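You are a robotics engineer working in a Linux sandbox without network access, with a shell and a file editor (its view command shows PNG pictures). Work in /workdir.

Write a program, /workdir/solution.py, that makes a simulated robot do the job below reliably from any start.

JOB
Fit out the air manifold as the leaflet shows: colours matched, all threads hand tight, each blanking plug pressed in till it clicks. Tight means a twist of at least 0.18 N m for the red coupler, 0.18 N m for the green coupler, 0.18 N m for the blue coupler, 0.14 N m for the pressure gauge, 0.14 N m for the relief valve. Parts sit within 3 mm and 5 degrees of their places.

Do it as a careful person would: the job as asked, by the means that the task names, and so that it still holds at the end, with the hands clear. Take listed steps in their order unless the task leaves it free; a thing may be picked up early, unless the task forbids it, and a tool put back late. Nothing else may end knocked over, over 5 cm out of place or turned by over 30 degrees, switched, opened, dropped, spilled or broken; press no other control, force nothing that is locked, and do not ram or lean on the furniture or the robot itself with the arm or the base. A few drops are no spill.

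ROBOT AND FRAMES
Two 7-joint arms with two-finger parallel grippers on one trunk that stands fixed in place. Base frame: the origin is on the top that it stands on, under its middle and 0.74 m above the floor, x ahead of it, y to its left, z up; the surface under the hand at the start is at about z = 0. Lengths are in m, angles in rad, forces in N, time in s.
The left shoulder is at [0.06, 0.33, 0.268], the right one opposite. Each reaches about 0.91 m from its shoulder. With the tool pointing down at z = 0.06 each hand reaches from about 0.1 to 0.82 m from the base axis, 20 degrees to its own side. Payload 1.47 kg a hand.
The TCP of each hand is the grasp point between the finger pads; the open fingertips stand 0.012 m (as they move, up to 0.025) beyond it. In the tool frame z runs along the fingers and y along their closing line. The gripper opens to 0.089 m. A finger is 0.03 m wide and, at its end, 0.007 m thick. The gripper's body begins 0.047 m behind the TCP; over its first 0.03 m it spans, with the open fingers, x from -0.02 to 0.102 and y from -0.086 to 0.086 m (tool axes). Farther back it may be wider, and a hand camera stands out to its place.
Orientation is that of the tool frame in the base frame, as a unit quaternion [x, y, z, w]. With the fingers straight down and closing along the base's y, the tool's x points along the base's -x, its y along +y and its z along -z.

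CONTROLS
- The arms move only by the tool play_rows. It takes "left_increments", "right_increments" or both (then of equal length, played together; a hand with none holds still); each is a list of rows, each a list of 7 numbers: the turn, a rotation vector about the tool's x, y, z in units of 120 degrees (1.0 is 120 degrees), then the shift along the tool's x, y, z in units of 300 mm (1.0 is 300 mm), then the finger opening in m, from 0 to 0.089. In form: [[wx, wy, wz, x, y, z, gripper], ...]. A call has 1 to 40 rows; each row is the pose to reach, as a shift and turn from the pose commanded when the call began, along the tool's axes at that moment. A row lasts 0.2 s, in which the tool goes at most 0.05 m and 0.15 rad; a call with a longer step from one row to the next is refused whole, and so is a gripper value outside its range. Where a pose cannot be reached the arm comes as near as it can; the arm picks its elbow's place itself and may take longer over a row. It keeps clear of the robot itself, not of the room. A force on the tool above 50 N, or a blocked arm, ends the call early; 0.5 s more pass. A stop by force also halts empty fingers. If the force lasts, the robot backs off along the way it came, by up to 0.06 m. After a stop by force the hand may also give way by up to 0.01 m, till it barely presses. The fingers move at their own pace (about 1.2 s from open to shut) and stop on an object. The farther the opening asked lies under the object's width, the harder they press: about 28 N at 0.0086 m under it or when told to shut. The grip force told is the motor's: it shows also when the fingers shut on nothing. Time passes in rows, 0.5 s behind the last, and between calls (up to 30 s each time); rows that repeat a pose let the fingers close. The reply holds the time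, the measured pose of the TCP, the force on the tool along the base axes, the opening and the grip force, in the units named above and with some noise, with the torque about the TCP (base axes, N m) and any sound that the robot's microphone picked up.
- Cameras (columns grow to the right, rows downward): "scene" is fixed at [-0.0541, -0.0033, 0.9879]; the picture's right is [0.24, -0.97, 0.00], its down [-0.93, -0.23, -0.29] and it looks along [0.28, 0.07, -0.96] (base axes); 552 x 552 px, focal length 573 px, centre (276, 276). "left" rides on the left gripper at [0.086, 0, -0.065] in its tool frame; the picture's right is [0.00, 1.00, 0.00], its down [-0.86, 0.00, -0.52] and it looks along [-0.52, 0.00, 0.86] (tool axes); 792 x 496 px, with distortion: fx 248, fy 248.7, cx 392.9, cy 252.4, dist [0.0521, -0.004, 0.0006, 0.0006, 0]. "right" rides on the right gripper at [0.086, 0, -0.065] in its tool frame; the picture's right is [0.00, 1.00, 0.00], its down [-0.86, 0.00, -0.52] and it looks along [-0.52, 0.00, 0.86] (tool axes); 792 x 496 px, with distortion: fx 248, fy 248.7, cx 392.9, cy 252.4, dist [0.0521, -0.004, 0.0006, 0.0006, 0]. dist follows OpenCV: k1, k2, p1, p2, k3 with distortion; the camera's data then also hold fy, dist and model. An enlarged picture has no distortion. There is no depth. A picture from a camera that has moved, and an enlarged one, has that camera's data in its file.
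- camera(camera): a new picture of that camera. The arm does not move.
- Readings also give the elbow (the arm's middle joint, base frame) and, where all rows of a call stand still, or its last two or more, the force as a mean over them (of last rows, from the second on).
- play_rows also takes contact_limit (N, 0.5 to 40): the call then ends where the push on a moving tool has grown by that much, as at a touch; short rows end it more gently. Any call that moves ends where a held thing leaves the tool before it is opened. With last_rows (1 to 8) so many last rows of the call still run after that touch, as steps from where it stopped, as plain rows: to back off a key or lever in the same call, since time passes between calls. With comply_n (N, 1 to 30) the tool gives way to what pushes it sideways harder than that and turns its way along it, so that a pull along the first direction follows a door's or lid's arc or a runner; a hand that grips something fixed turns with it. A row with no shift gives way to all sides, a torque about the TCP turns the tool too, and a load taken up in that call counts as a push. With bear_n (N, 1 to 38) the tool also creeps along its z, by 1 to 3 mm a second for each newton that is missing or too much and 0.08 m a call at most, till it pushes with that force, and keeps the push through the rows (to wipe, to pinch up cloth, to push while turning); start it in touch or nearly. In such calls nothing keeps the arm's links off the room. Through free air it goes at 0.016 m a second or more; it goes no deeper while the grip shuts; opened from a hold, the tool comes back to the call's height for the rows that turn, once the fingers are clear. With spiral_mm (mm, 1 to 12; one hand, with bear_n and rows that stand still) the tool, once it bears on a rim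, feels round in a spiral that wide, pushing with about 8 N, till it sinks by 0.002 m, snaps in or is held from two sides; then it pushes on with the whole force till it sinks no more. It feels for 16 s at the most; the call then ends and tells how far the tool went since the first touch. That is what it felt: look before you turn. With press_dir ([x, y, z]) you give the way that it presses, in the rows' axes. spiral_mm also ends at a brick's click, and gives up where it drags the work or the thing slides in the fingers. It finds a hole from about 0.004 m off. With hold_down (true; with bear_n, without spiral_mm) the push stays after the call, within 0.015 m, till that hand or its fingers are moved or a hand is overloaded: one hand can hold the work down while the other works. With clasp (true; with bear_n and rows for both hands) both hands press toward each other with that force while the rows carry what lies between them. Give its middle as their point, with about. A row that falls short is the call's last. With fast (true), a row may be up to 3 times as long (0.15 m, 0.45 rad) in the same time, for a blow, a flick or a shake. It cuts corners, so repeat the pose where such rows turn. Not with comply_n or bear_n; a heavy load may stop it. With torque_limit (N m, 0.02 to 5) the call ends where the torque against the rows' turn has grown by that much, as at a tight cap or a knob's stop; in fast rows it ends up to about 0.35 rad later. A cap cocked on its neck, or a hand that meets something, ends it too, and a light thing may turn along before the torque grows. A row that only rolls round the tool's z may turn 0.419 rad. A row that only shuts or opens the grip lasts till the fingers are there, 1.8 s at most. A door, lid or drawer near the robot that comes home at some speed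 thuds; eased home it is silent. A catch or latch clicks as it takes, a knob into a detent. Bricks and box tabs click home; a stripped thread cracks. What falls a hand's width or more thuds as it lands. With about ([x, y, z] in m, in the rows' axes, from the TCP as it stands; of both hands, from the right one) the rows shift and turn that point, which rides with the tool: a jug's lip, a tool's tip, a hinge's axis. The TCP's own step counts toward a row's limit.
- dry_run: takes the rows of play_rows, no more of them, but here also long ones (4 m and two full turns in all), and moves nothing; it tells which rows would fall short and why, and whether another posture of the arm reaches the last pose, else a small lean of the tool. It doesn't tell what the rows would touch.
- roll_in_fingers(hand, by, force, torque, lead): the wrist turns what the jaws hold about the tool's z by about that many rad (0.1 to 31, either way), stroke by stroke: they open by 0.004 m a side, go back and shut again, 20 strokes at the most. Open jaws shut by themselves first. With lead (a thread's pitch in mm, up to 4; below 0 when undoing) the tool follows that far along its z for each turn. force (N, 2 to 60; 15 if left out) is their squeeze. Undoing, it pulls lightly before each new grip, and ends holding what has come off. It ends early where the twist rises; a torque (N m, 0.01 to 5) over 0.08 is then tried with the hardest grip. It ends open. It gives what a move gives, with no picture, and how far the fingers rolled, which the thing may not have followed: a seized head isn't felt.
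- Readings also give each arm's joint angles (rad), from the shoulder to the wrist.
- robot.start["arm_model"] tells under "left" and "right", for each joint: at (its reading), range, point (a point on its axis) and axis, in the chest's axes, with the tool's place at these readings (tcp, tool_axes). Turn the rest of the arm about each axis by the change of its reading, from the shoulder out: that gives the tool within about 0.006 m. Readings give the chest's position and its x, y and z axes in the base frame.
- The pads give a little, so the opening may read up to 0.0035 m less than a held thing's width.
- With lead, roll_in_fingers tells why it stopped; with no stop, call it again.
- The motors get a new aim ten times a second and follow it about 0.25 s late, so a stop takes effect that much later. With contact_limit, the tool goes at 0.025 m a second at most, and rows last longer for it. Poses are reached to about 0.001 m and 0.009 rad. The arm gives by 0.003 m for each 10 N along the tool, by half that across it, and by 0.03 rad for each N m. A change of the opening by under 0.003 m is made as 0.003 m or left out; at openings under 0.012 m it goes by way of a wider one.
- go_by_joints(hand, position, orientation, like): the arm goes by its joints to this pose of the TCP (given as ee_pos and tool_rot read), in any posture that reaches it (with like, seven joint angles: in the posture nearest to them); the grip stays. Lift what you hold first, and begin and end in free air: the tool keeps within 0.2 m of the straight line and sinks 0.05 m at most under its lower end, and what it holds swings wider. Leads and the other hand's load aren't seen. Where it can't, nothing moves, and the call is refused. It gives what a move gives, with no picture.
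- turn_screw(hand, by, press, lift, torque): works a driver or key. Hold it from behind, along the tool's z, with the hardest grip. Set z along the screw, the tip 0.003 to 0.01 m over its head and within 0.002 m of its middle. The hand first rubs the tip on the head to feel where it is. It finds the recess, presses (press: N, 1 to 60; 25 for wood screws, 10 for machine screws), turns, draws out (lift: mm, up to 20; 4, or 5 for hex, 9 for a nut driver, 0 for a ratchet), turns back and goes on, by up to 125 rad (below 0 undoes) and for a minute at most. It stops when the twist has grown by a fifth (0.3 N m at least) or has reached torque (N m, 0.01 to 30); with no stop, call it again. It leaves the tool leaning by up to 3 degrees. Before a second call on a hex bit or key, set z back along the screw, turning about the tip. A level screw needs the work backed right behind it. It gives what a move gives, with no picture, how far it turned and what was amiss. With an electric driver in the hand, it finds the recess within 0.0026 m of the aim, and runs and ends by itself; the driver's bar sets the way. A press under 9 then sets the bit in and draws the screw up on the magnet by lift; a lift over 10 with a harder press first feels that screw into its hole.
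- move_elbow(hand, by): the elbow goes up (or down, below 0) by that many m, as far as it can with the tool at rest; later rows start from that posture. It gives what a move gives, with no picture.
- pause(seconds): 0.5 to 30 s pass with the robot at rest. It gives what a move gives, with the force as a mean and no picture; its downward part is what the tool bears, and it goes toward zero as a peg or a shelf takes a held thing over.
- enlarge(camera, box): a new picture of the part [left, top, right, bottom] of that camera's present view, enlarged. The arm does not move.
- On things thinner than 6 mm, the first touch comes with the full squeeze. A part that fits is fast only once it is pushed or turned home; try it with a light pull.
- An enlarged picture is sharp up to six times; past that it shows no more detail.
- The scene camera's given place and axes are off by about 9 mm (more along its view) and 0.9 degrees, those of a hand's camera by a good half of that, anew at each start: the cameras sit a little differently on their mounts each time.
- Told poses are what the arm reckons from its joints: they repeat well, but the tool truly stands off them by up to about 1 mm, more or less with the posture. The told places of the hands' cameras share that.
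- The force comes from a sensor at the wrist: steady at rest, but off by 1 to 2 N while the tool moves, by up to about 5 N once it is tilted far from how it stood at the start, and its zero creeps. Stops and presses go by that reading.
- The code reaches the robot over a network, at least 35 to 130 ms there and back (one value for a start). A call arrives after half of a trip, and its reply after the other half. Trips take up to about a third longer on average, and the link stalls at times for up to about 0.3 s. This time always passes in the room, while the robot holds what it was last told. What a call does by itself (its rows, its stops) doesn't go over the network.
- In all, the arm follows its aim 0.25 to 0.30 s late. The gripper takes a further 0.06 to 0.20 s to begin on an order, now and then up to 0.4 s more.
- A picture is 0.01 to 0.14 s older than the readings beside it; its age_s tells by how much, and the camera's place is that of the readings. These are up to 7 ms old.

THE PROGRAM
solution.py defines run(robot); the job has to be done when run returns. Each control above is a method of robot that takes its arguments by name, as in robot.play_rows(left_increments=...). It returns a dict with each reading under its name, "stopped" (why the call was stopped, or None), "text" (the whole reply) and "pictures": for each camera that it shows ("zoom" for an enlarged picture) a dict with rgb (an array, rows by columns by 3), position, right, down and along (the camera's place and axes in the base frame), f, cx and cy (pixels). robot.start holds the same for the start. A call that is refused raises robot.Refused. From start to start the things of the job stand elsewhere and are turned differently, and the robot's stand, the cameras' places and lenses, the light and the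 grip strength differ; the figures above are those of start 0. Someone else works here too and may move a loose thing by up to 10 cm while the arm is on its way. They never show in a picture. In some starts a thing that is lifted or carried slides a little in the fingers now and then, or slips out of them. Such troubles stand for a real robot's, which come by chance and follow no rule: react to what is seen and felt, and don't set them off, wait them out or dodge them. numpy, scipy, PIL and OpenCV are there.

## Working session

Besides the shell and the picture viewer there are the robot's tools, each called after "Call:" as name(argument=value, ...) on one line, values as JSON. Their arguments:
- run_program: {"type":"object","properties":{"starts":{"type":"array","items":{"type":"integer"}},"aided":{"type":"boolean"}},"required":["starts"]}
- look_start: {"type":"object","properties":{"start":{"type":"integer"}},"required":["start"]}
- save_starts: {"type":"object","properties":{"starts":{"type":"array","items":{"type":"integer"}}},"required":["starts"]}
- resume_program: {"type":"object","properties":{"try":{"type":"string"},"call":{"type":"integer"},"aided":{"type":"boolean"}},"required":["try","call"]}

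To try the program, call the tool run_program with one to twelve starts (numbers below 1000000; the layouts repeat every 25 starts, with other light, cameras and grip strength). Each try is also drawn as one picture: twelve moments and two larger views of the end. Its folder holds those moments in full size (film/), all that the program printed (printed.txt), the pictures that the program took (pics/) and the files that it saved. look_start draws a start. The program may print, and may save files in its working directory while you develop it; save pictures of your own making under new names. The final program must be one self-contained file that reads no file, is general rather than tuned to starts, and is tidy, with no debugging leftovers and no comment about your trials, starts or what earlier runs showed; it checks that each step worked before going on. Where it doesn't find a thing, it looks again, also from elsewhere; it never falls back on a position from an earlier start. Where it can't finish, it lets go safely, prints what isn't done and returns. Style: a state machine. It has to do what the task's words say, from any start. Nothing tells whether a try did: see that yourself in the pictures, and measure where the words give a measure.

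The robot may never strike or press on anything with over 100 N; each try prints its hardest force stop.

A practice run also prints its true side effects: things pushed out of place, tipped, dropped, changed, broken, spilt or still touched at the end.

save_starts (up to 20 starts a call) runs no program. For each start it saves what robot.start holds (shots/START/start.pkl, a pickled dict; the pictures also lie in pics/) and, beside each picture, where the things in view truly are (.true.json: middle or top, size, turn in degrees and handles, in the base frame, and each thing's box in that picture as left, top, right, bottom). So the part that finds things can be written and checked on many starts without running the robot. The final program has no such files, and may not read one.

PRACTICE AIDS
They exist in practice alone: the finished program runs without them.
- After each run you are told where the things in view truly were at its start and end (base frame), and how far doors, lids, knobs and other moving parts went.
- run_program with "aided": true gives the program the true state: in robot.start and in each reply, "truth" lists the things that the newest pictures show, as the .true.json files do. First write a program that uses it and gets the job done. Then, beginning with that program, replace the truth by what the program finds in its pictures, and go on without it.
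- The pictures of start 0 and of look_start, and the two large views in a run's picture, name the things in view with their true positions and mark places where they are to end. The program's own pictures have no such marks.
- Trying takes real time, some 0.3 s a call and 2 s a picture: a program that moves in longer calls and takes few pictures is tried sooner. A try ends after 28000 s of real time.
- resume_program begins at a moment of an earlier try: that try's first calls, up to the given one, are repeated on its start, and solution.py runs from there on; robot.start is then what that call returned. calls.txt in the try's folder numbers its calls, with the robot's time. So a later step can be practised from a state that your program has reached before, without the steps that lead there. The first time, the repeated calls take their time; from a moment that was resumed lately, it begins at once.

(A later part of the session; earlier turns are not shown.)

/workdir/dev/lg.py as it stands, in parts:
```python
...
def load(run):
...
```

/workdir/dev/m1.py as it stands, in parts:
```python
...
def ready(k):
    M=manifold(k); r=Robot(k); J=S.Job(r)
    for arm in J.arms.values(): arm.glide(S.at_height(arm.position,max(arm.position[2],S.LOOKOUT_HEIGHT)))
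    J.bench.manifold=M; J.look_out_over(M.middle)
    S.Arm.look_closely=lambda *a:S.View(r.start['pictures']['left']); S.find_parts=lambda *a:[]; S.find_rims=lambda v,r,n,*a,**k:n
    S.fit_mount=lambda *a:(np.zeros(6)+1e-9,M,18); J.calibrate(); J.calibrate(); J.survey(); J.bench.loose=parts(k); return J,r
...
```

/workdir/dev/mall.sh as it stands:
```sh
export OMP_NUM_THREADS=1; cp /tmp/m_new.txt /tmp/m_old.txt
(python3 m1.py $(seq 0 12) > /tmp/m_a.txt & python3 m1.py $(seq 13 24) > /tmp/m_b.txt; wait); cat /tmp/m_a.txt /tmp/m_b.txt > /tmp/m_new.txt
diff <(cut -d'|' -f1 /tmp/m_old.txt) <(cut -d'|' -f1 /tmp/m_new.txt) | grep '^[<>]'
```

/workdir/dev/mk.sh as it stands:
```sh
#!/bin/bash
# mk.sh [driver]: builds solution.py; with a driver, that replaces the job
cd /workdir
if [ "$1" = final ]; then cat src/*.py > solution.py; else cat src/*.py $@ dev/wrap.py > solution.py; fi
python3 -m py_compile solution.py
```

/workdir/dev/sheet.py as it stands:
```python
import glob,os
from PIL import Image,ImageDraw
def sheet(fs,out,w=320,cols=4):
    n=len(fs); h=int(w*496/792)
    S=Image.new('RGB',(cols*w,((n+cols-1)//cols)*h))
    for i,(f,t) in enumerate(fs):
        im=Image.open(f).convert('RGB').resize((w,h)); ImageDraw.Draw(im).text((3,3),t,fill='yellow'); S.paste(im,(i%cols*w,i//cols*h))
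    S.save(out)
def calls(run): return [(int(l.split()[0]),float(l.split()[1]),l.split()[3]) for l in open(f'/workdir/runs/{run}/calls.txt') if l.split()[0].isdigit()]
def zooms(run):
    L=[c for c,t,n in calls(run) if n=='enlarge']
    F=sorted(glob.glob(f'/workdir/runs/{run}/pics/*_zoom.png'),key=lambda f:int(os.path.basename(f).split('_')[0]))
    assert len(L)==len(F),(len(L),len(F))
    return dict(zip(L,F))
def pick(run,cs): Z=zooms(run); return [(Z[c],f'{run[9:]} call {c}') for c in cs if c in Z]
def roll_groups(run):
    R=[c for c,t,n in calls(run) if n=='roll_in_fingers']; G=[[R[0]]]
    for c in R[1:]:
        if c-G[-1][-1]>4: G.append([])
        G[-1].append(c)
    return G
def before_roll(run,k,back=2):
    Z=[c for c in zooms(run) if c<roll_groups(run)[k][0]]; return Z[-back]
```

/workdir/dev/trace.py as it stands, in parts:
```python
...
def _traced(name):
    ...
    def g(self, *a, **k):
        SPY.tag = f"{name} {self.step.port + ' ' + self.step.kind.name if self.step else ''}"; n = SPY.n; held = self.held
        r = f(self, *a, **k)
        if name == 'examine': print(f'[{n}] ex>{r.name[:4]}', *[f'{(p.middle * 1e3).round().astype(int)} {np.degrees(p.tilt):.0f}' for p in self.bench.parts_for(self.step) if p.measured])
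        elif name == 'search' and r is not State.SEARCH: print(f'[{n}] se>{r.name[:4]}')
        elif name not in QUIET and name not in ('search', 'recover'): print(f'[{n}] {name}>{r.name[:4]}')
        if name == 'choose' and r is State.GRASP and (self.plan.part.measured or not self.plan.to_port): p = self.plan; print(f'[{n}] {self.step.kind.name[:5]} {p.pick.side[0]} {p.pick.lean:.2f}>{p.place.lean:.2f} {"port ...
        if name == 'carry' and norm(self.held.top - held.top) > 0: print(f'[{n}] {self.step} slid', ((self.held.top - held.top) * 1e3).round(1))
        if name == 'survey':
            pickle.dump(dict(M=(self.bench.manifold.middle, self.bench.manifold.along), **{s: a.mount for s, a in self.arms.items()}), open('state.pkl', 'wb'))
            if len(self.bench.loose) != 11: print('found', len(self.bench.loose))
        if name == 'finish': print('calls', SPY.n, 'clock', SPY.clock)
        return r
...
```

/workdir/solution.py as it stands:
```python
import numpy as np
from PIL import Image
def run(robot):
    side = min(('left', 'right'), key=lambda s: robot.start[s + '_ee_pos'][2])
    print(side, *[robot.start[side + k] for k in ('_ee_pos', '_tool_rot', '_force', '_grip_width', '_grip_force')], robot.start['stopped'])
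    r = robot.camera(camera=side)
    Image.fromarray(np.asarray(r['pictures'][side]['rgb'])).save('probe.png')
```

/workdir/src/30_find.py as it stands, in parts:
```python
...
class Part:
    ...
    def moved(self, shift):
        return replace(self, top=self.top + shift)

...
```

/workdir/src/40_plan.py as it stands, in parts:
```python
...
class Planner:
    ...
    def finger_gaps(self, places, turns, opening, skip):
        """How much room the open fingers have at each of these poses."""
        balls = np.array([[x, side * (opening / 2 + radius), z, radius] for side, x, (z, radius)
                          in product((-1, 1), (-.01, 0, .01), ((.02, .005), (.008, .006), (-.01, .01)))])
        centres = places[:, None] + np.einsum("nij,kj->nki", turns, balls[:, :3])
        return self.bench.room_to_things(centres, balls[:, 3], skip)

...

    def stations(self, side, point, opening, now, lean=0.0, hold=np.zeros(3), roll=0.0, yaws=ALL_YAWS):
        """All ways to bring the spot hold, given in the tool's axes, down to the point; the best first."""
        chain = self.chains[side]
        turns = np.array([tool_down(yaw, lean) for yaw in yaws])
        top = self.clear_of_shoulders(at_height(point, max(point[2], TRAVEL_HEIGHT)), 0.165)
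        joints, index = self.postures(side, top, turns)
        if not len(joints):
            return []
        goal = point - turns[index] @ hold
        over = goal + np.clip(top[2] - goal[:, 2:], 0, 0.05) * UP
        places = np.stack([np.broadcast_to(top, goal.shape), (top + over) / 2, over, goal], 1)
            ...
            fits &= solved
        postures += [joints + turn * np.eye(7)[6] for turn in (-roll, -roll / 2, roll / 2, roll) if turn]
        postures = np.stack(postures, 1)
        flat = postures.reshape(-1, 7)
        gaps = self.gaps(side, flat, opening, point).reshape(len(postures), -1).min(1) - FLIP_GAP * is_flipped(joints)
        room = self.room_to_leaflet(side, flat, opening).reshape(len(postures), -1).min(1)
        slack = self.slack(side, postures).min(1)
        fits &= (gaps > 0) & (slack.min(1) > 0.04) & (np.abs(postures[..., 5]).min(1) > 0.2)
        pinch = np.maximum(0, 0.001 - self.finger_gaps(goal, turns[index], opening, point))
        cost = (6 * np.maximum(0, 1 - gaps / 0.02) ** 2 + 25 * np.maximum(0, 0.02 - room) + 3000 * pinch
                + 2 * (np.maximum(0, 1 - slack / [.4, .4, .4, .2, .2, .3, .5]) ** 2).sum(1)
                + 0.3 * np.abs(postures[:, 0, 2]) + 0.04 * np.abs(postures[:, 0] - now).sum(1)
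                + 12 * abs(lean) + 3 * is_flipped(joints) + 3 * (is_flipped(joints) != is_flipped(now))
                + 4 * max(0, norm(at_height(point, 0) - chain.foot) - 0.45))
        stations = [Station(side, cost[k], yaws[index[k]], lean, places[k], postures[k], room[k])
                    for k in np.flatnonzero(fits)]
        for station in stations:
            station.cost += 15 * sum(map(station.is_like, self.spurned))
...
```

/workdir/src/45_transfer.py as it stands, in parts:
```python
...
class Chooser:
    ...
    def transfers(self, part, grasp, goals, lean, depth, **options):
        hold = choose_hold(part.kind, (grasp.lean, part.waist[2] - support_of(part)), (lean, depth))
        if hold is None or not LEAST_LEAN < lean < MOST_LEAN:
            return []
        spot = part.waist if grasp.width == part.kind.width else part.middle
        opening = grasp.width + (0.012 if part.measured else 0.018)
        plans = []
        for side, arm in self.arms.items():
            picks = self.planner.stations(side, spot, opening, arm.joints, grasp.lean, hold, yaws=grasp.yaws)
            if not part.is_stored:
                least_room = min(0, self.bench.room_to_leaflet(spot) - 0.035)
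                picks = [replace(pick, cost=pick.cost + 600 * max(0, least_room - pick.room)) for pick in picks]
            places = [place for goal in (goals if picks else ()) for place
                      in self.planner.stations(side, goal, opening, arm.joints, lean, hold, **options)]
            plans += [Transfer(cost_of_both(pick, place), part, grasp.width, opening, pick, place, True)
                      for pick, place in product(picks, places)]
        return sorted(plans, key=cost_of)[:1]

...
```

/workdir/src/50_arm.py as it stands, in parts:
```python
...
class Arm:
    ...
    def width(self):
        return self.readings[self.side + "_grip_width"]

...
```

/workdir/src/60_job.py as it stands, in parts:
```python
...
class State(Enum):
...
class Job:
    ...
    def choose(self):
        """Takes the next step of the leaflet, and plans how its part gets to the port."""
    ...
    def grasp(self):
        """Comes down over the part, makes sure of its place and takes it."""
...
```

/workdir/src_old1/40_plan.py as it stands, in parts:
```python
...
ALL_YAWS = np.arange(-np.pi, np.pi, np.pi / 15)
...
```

View /workdir/v/p103.png

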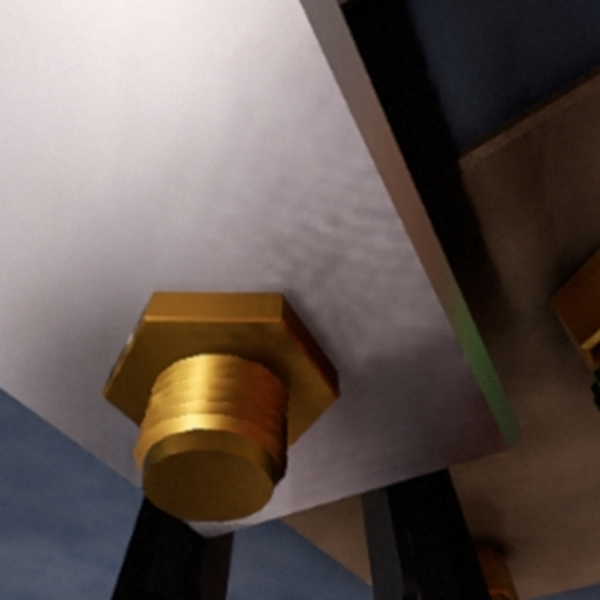

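```bash
cd /workdir/dev && export OMP_NUM_THREADS=1 && cat > m7.py <<'E'
from m1 import *
J,r=ready(3); P=J.planner
axes=R.from_quat([0.864, 0.5, -0.055, 0.033]).as_matrix()[None]; pos=np.array([[.1794,-.1584,.0358]])
for o in (.042,.036,.03,.024): print(o,P.finger_gaps(pos,axes,o,np.array([.179,-.162,.015]))*1e3)
E
python3 m7.py; bash mall.sh; python3 - <<'E'
def sub(f,a,b):
    s=open(f).read(); assert s.count(a)==1,(a,s.count(a)); open(f,'w').write(s.replace(a,b))
sub('/workdir/src/40_plan.py','''        """How much room the open fingers have at each of these poses."""
        balls = np.array([[x, side * (opening / 2 + radius), z, radius] for side, x, (z, radius)
                          in product((-1, 1), (-.01, 0, .01), ((.02, .005), (.008, .006), (-.01, .01)))])
''','''        """How much room the fingers have at each of these poses, open and as they close."""
        knuckles = ((.02, .005), (.008, .006), (-.01, .01))
        balls = np.array([[x, side * (opening / 2 - closed + radius), z, radius] for side, closed, x, (z, radius)
                          in product((-1, 1), (0, .009), (-.01, 0, .01), knuckles)])
''')
E
echo after; bash mall.sh | cut -c1-170
```

```text
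0.042 [4.612]
0.036 [2.054]
0.03 [-0.402]
0.024 [-2.458]
after
Still running in the background as job /tmp/bash_jobs.1000/7226e9db63ad (pid 9426).
```

```bash
cat /tmp/bash_jobs.1000/7226e9db63ad/stdout /tmp/bash_jobs.1000/7226e9db63ad/stderr; grep -c SETBACK /tmp/m_new.txt; cut -d'|' -f1 /tmp/m_new.txt | sed -n '4p;6p;10p;15p'
```

```text
0.042 [4.612]
0.036 [2.054]
0.03 [-0.402]
0.024 [-2.458]
after
< 0 l-0.13:5>l:0 l-0.24:10>l:0 l:4 l:1 r:0 r:0 l:2 l:2 l:1 r:0 r:1 
< 1 r-0.24:14>r:0 r:1 r:0 l:1 r:0 r:0 l:1 r:0 r:2 r:0 r:0 
> 0 l-0.13:6>l:0 l-0.24:12>l:0 l:4 l:1 r:0 r:0 l:2 l:2 l:1 r:0 r:1 
> 1 r-0.24:16>r:0 r:1 r:0 l:1 r:0 r:0 l:1 r:0 l:2 r:0 r:0 
< 3 l-0.13:5>l:0 l:0 r-0.13:5>r:0 l:1 r:0 l:1 l:2 r-0.24:7>r:0 l:2 r:0 r:0 
> 3 l-0.13:6>l:0 l:0 r-0.13:7>r:0 l:1 r:0 l:1 l:2 r-0.24:7>r:0 l:2 r:0 r:0 
< 5 l-0.13:5>l:1 l:1 r:4 l:3 r:0 l:0 l-0.24:8>lF:8 r-0.13:4>r:0 lF:9 r:0 r:1 
< 6 lF-0.33:29>r:0 l-0.33:21>l:0 l:2 l-0.13:4>l:0 r:1 r:1 l:1 r-0.13:4>r:2 l:0 r:2 r:2 
< 7 l-0.33:15>l:0 l-0.13:8>r:1 r-0.24:12>rF:6 l:1 rF:8 rF:8 l:1 rF-0.13:11>rF:8 l:0 rF:9 rF:9 
< 8 l-0.13:5>l:0 l-0.24:11>l:0 r-0.24:11>r:0 l:1 l:1 r-0.13:4>r:0 l:2 r-0.33:9>r:0 l:1 r:0 r:0 
< 9 l-0.13:5>l:1 l-0.33:16>l:0 r:1 l-0.13:5>l:2 r:0 r-0.13:4>r:0 l-0.24:7>lF:8 r-0.13:4>r:0 r-0.13:6>lF:3 r:0 r:1 
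< 10 l:1 r:1 r-0.13:5>r:0 l:1 r:0 r:1 l:3 r-0.24:7>r:0 l:2 r:1 r:1 
< 11 l-0.33:16>l:0 l-0.24:10>l:0 r-0.13:7>r:0 l:1 r:1 l:2 l:1 r-0.33:9>r:0 l:1 r:0 r:0 
< 12 l-0.24:11>l:0 l-0.33:16>l:0 r-0.33:15>r:0 l-0.13:4>l:0 l:3 r-0.13:5>r:0 l:1 rF-0.24:20>l:0 l:0 l:1 l:1 
< 13 l-0.13:5>l:0 l-0.33:15>l:0 r-0.24:11>r:0 r:3 l:2 r:1 l:2 r-0.13:4>r:0 l:0 r:0 r:1 
< 14 l-0.24:12>l:0 l:6 r-0.24:12>rF:6 l:1 rF:7 rF:7 l-0.13:4>l:0 rF-0.13:11>rF:8 l:0 rF:7 rF:8 
< 15 l:1 l-0.13:7>l:0 r-0.33:15>r:0 l:1 r-0.13:4>r:0 r-0.13:4>r:0 l:2 r-0.33:9>r:0 l:1 r:0 r:0 
> 5 l-0.13:6>l:1 l:1 r:4 l:3 r:0 l:0 l-0.24:8>lF:8 r-0.13:4>r:0 lF:9 r:0 r:1 
> 6 lF-0.33:31>r:0 l-0.33:24>l:0 l:1 l-0.13:4>l:0 r:1 r:1 l:1 r-0.13:4>r:2 l:0 r:2 r:2 
> 7 l-0.33:18>l:0 l-0.13:8>r:1 r-0.24:12>rF:6 l:1 rF:8 rF:8 l:1 rF-0.13:11>rF:8 l:0 rF:9 rF:9 
> 8 l-0.13:7>l:0 l-0.24:12>l:0 r-0.24:13>r:0 l:1 l:1 r-0.13:4>r:0 l:2 r-0.33:9>r:0 l:1 r:0 r:0 
> 9 l-0.13:7>l:1 lF:16 r:1 lF:7 r:0 r-0.13:4>r:0 lF:9 r-0.13:4>r:0 r-0.13:6>lF:3 r:0 r:1 
> 10 l:1 r:1 r-0.13:6>r:0 l:1 r:0 r:1 l:3 r-0.24:7>r:0 l:2 r:1 r:1 
> 11 l-0.33:18>l:0 l-0.24:12>l:0 r-0.13:8>r:0 l:1 r:1 l:2 l:1 r-0.33:9>r:0 l:1 r:0 r:0 
> 12 l-0.24:13>l:0 l-0.33:18>l:0 r-0.33:17>r:0 l-0.13:4>l:0 l:3 r-0.13:5>r:0 l:1 rF-0.24:20>l:0 l:0 l:1 l:1 
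> 13 l-0.13:7>l:0 l-0.33:17>l:0 r-0.24:13>r:0 r:3 l:2 r:1 l:2 r-0.13:4>r:0 l:0 r:0 r:1 
> 14 l-0.24:14>l:0 l:6 r-0.24:13>rF:6 l:1 rF:7 rF:7 l-0.13:4>l:0 rF-0.13:11>rF:8 l:0 rF:7 rF:8 
> 15 l:1 l-0.13:8>l:0 r-0.33:17>r:0 l:1 r-0.13:4>r:0 r-0.13:4>r:0 l:2 r-0.33:9>r:0 l:1 r:0 r:0 
< 17 l-0.24:11>l:0 l-0.24:10>l:0 r-0.13:5>r:0 l:1 r:0 r:1 l:1 r:1 l:1 r:1 r:2 
< 18 l:1 l-0.13:5>l:0 l:1 l:0 r:0 r:1 l:3 r-0.24:6>r:0 l:1 r:1 r:1 
< 19 lF:15 lF:7 r-0.24:15>r:3 lF-0.13:11>lF:8 l-0.13:11>lF:7 r:3 lF-0.13:10>lF:7 r:1 lF:10 l-0.13:10>l:1 l:1 
< 20 l-0.13:5>l:1 l:1 l:2 l:3 l:1 r-0.33:9>r:0 l-0.24:7>lF:8 rF-0.33:23>r:3 lF:9 r:1 r-0.13:5>r:0 
> 17 l-0.24:13>l:0 l-0.24:12>l:0 r-0.13:6>r:0 l:1 r:0 r:1 l:1 r:1 l:1 r:1 r:2 
> 18 l:1 l-0.13:6>l:0 l:1 l:0 r:0 r:1 l:3 r-0.24:6>r:0 l:1 r:1 r:1 
> 19 lF:15 lF:7 r-0.24:16>r:2 lF-0.13:11>lF:8 l-0.13:11>lF:7 r:3 lF-0.13:10>lF:7 r:1 lF:10 l-0.13:10>l:1 l:1 
> 20 l-0.13:6>l:1 l:1 l:2 l:3 l:1 r-0.33:9>r:0 l-0.24:7>lF:8 rF-0.33:23>r:3 lF:9 r:1 r-0.13:5>r:0 
< 22 l-0.33:15>l:0 l-0.33:15>l:0 r:1 l-0.13:4>l:0 r:1 r:1 l:1 r:2 l:0 r:2 r:2 
< 23 l:2 l-0.24:10>l:0 l:1 l:1 r:0 l:3 l:2 r-0.24:7>r:0 l:1 r:1 r:0 
> 22 l-0.33:17>l:0 l-0.33:18>l:0 r:1 l-0.13:4>l:0 r:1 r:1 l:1 r:2 l:0 r:2 r:2 
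> 23 l:2 l-0.24:12>l:0 l:1 l:1 r:0 l:3 l:2 r-0.24:7>r:0 l:1 r:1 r:0 
0
3 l-0.13:6>l:0 l:0 r-0.13:7>r:0 l:1 r:0 l:1 l:2 r-0.24:7>r:0 l:2 r:0 r:0 
5 l-0.13:6>l:1 l:1 r:4 l:3 r:0 l:0 l-0.24:8>lF:8 r-0.13:4>r:0 lF:9 r:0 r:1 
9 l-0.13:7>l:1 lF:16 r:1 lF:7 r:0 r-0.13:4>r:0 lF:9 r-0.13:4>r:0 r-0.13:6>lF:3 r:0 r:1 
14 l-0.24:14>l:0 l:6 r-0.24:13>rF:6 l:1 rF:7 rF:7 l-0.13:4>l:0 rF-0.13:11>rF:8 l:0 rF:7 rF:8 
```

```bash
cd /workdir && cp src_old3/40_plan.py src/40_plan.py && python3 - <<'E'
def sub(f,a,b):
    s=open(f).read(); assert s.count(a)==1,(a,s.count(a)); open(f,'w').write(s.replace(a,b))
sub('src/40_plan.py','''        """How much room the open fingers have at each of these poses."""''','''        """How much room the fingers have at each of these poses."""''')
sub('src/40_plan.py','''hold=np.zeros(3), roll=0.0, yaws=ALL_YAWS):
        """All ways to bring the spot hold, given in the tool's axes, down to the point; the best first."""
''','''hold=np.zeros(3), roll=0.0, yaws=ALL_YAWS, shut=None):
        """All ways to bring the spot hold, given in the tool's axes, down to the point; the best first.

        There the tool may have to roll by an angle either way, or the fingers to shut to a width.
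        """
''')
sub('src/40_plan.py','''        pinch = np.maximum(0, 0.001 - self.finger_gaps(goal, turns[index], opening, point))
''','''        beside = [self.finger_gaps(goal, turns[index], width, point) for width in (opening, shut or opening)]
        pinch = np.maximum(0, 0.001 - np.minimum(*beside))
''')
sub('src/45_transfer.py','''arm.joints, grasp.lean, hold, yaws=grasp.yaws)
''','''arm.joints, grasp.lean, hold,
                                          yaws=grasp.yaws, shut=grasp.width)
''')
E
cp /tmp/m_old.txt /tmp/m_new.txt; cd dev; bash mall.sh | cut -c1-170
```

```text
(no output)
```

```bash
cd /workdir/dev && cat > m7.py <<'E'
from m1 import *
J,r=ready(3)
while J.choose() is S.State.GRASP:
    p=J.plan
    print(J.step, round(p.pick.yaw,2), p.pick.lean, [round(1e3*float(J.planner.finger_gaps(p.pick.places[-1:],p.pick.axes[None],o,p.part.waist)[0]),1) for o in (p.opening,p.width)])
    carry(J)
    if J.step is J.steps[2]: break
E
OMP_NUM_THREADS=1 python3 m7.py; cat > fakeslide.py <<'E'

# ---- practice only: the part sits lower in the fingers than is believed
_carry = Job.carry
RNG = np.random.default_rng(1)
def carry(self):
    if self.plan.to_port and not self.misses:
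        s = RNG.uniform(0.003, 0.008); print(f'fake {s * 1e3:.1f}', end=' ')
        self.held = self.held.moved(s * UP @ self.plan.place.axes)
    return _carry(self)
Job.carry = carry
E
cd .. && dev/mk.sh dev/trace.py dev/fakeslide.py && sed -i "s/print(f'\[{n}\] {self.step} slid', /print(self.step.kind.name[:4], /" solution.py && awk 'length > 120 && FNR<1880 {print FNR": "length}' solution.py
```

```text
sealing ring on the red port -0.63 -0.13 [44.6, 47.7]
sealing ring on the green port 0.84 0.0 [30.5, 29.5]
sealing ring on the blue port 1.26 -0.13 [9.2, 2.5]
```

Call:
run_program(starts=[3,21,12], aided=true)

```text
start 3: the program ran to its end; ended at 1202 s after 452 calls; force stops 0; side effects: none; picture: runs/040_start3/film.png
truly, at the start (base frame, m): sealing ring middle [0.26, 0.322, 0.015], turned -60.0 degrees; sealing ring middle [0.3, 0.253, 0.015], turned -60.0 degrees; sealing ring middle [0.179, -0.162, 0.015], turned -83.0 degrees; red coupler middle [0.357, 0.286, 0.028], turned -60.0 degrees; red blanking plug middle [0.414, 0.319, 0.027], turned -60.0 degrees; green coupler middle [0.245, -0.154, 0.028], turned -83.0 degrees; green blanking plug middle [0.31, -0.146, 0.026], turned -83.0 degrees; blue coupler middle [0.254, -0.233, 0.028], turned -83.0 degrees; blue blanking plug middle [0.319, -0.226, 0.026], turned -83.0 degrees; pressure gauge middle [0.355, 0.379, 0.024], turned -60.0 degrees; relief valve middle [0.188, -0.241, 0.029], turned -83.0 degrees; parts board middle [0.249, -0.194, 0.011], turned -83.0 degrees; leaflet middle [0.585, 0.041, 0.133], turned -91.0 degrees; parts board middle [0.337, 0.321, 0.011], turned -60.0 degrees
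truly, at the end (base frame, m): sealing ring middle [0.195, 0.083, 0.048], turned -119.0 degrees; sealing ring middle [0.196, 0.02, 0.048], turned -60.0 degrees; sealing ring middle [0.195, -0.042, 0.048], turned -82.0 degrees; red coupler middle [0.195, 0.082, 0.073], turned -76.0 degrees; red blanking plug middle [0.195, 0.082, 0.101], turned -108.0 degrees; green coupler middle [0.195, 0.02, 0.073], turned -68.0 degrees; green blanking plug middle [0.195, 0.02, 0.101], turned -47.0 degrees; blue coupler middle [0.195, -0.042, 0.073], turned -114.0 degrees; blue blanking plug middle [0.195, -0.042, 0.101], turned -59.0 degrees; pressure gauge middle [0.195, 0.155, 0.065], turned -127.0 degrees; relief valve middle [0.195, -0.105, 0.07], turned -56.0 degrees; parts board middle [0.337, 0.321, 0.011], turned -60.0 degrees; parts board middle [0.249, -0.194, 0.011], turned -83.0 degrees; leaflet middle [0.585, 0.041, 0.133], turned -91.0 degrees; can of leak finder middle [0.605, 0.52, 0.103], turned -90.0 degrees
fake 5.6 seal [0.9 0.  5.3]
fake 7.8 seal [-0.2  0.   7.1]
fake 3.7 seal [0.7 0.  3.5]
fake 7.7 coup [-1.1  0.   7.8]
fake 4.6 coup [-0.  -0.   4.5]
fake 5.1 coup [-0.6  0.   5.4]
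fake 7.1 pres [-0.  -0.   5.8]
fake 5.0 reli [0.7 0.  5.4]
fake 5.7 blan [-0.3 -0.   6.7]
fake 3.1 fake 6.8 blan [-0.2  0.   6.9]
calls 452 clock 1201.5

start 21: the program ran to its end; ended at 1231 s after 487 calls; force stops 0; side effects: none; picture: runs/040_start21/film.png
truly, at the start (base frame, m): sealing ring middle [0.278, 0.602, 0.015], turned -123.0 degrees; sealing ring middle [0.235, 0.535, 0.015], turned -123.0 degrees; sealing ring middle [0.144, -0.003, 0.015], turned -115.0 degrees; red coupler middle [0.29, 0.499, 0.028], turned -123.0 degrees; red blanking plug middle [0.346, 0.463, 0.027], turned -123.0 degrees; green coupler middle [0.205, -0.03, 0.028], turned -115.0 degrees; green blanking plug middle [0.265, -0.058, 0.027], turned -115.0 degrees; blue coupler middle [0.171, -0.103, 0.028], turned -115.0 degrees; blue blanking plug middle [0.231, -0.131, 0.027], turned -115.0 degrees; pressure gauge middle [0.372, 0.544, 0.024], turned -123.0 degrees; relief valve middle [0.111, -0.076, 0.029], turned -115.0 degrees; leaflet middle [0.564, 0.107, 0.133], turned -96.0 degrees; parts board middle [0.188, -0.067, 0.011], turned -115.0 degrees; parts board middle [0.312, 0.533, 0.011], turned -123.0 degrees; can of leak finder middle [0.605, 0.72, 0.103], turned -90.0 degrees
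truly, at the end (base frame, m): sealing ring middle [0.194, 0.158, 0.048], turned -163.0 degrees; green coupler middle [0.195, 0.22, 0.073], turned -85.0 degrees; green blanking plug middle [0.195, 0.22, 0.101], turned -114.0 degrees; blue coupler middle [0.195, 0.158, 0.073], turned -95.0 degrees; blue blanking plug middle [0.195, 0.158, 0.101], turned -103.0 degrees; pressure gauge middle [0.195, 0.355, 0.065], turned 73.0 degrees; relief valve middle [0.195, 0.095, 0.07], turned -54.0 degrees; parts board middle [0.188, -0.067, 0.011], turned -115.0 degrees; bottle of descaler middle [0.585, -0.55, 0.1], turned -90.0 degrees; leaflet middle [0.564, 0.107, 0.133], turned -96.0 degrees
fake 5.6 fake 7.8 seal [-0.2 -0.   7.1]
fake 3.7 fake 7.7 coup [-1.1  0.   8. ]
fake 4.6 coup [ 0.2 -0.   4.7]
fake 5.1 coup [-0.6  0.   5.6]
fake 7.1 pres [ 0.6 -0.   8. ]
fake 5.0 reli [-0.5  0.   5.8]
fake 5.7 blan [ 0.2 -0.   5.8]
fake 3.1 fake 6.8 blan [-0.4  0.   6.7]
calls 487 clock 1231.0

start 12: the program ran to its end; ended at 1230 s after 479 calls; force stops 0; side effects: none; picture: runs/040_start12/film.png
truly, at the start (base frame, m): sealing ring middle [0.211, 0.376, 0.015], turned -109.0 degrees; sealing ring middle [0.185, 0.301, 0.015], turned -109.0 degrees; sealing ring middle [0.177, -0.24, 0.015], turned -90.0 degrees; red coupler middle [0.247, 0.279, 0.028], turned -109.0 degrees; red blanking plug middle [0.31, 0.258, 0.027], turned -109.0 degrees; green coupler middle [0.243, -0.24, 0.028], turned -90.0 degrees; green blanking plug middle [0.309, -0.239, 0.027], turned -90.0 degrees; blue coupler middle [0.244, -0.32, 0.028], turned -90.0 degrees; blue blanking plug middle [0.31, -0.319, 0.027], turned -90.0 degrees; pressure gauge middle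 [0.317, 0.342, 0.024], turned -109.0 degrees; relief valve middle [0.178, -0.32, 0.029], turned -90.0 degrees; leaflet middle [0.549, 0.109, 0.133], turned -80.0 degrees; parts board middle [0.244, -0.28, 0.011], turned -90.0 degrees; parts board middle [0.26, 0.317, 0.011], turned -109.0 degrees
truly, at the end (base frame, m): sealing ring middle [0.195, 0.082, 0.048], turned 142.0 degrees; sealing ring middle [0.195, 0.02, 0.048], turned 158.0 degrees; sealing ring middle [0.195, -0.042, 0.048], turned -25.0 degrees; red coupler middle [0.195, 0.082, 0.073], turned -133.0 degrees; red blanking plug middle [0.195, 0.082, 0.101], turned -158.0 degrees; green coupler middle [0.195, 0.02, 0.073], turned -109.0 degrees; green blanking plug middle [0.195, 0.02, 0.101], turned -89.0 degrees; blue coupler middle [0.195, -0.042, 0.073], turned -13.0 degrees; blue blanking plug middle [0.195, -0.042, 0.101], turned -91.0 degrees; pressure gauge middle [0.195, 0.155, 0.065], turned 170.0 degrees; relief valve middle [0.195, -0.105, 0.07], turned 154.0 degrees; parts board middle [0.244, -0.28, 0.011], turned -90.0 degrees; parts board middle [0.26, 0.317, 0.011], turned -109.0 degrees
fake 5.6 seal [2.  0.  5.1]
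fake 7.8 seal [ 2.8 -0.   7.6]
fake 3.7 seal [ 1. -0.  4.]
fake 7.7 coup [ 0.5 -0.   8.3]
fake 4.6 coup [-0.1  0.   7.4]
fake 5.1 coup [ 0. -0.  6.]
fake 7.1 pres [-0.  -0.   5.8]
fake 5.0 reli [ 2.2 -0.   7.2]
fake 5.7 blan [-0.2  0.   5.4]
fake 3.1 fake 6.8 blan [-0.4  0.   8.1]
calls 479 clock 1229.9
```

```bash
cd /workdir/dev && OMP_NUM_THREADS=1 python3 - <<'E'
from lg import *
for run in ('040_start3','040_start21','040_start12'):
    log=load(run); ends=[e for e in log if e['name']=='roll_in_fingers' and e['reply']['stopped']]
    print(run,[(e['tag'].split()[1],e['kw']['torque']) for e in ends],[l for e in log if e['tag'].startswith('press') and e['reply'] for l in e['reply']['text'].splitlines() if l.startswith('heard')])
print({e['reply']['stopped'] for e in ends})
print([l for l in ends[-1]['reply']['text'].splitlines() if 'twist' in l or 'torque' in l or 'rolled' in l])
t=[t for e in load('040_start21') if e['reply'] and e['tag'].startswith('check red blank') for t in e['reply'].get('truth',[]) if t['name'].startswith('red')]
print([(x['name'],x['centre']) for x in t[-2:]])
E
cd .. && dev/mk.sh final && awk 'length > 120 {print FNR": "length}' solution.py; grep -c -i -E 'truth|pickle|SPY|fake|practice' solution.py; md5sum solution.py; cp solution.py dev/final_041.py; diff dev/final_035.py solution.py | grep -c '^[<>]'
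```

```text
040_start3 [('red', 0.28), ('green', 0.28), ('blue', 0.28), ('gauge', 0.23), ('valve', 0.23)] ['heard: snap', 'heard: snap', 'heard: snap']
040_start21 [('red', 0.28), ('green', 0.28), ('blue', 0.28), ('gauge', 0.23), ('valve', 0.23)] ['heard: snap', 'heard: snap', 'heard: snap']
040_start12 [('red', 0.28), ('green', 0.28), ('blue', 0.28), ('gauge', 0.23), ('valve', 0.23)] ['heard: snap', 'heard: snap', 'heard: snap']
{'the twist at the wrist rose to the torque asked for'}
['left_ft_torque: [-0.1, 0.04, -0.01]', 'right_ft_torque: [0.16, 0.02, 0.0]', 'fingers rolled: 0.017', 'stopped: the twist at the wrist rose to the torque asked for']
[('red coupler', [0.195, 0.282, 0.073]), ('red blanking plug', [0.195, 0.282, 0.101])]
0
e3f58a34619139b259f9975823f30305  solution.py
39
```

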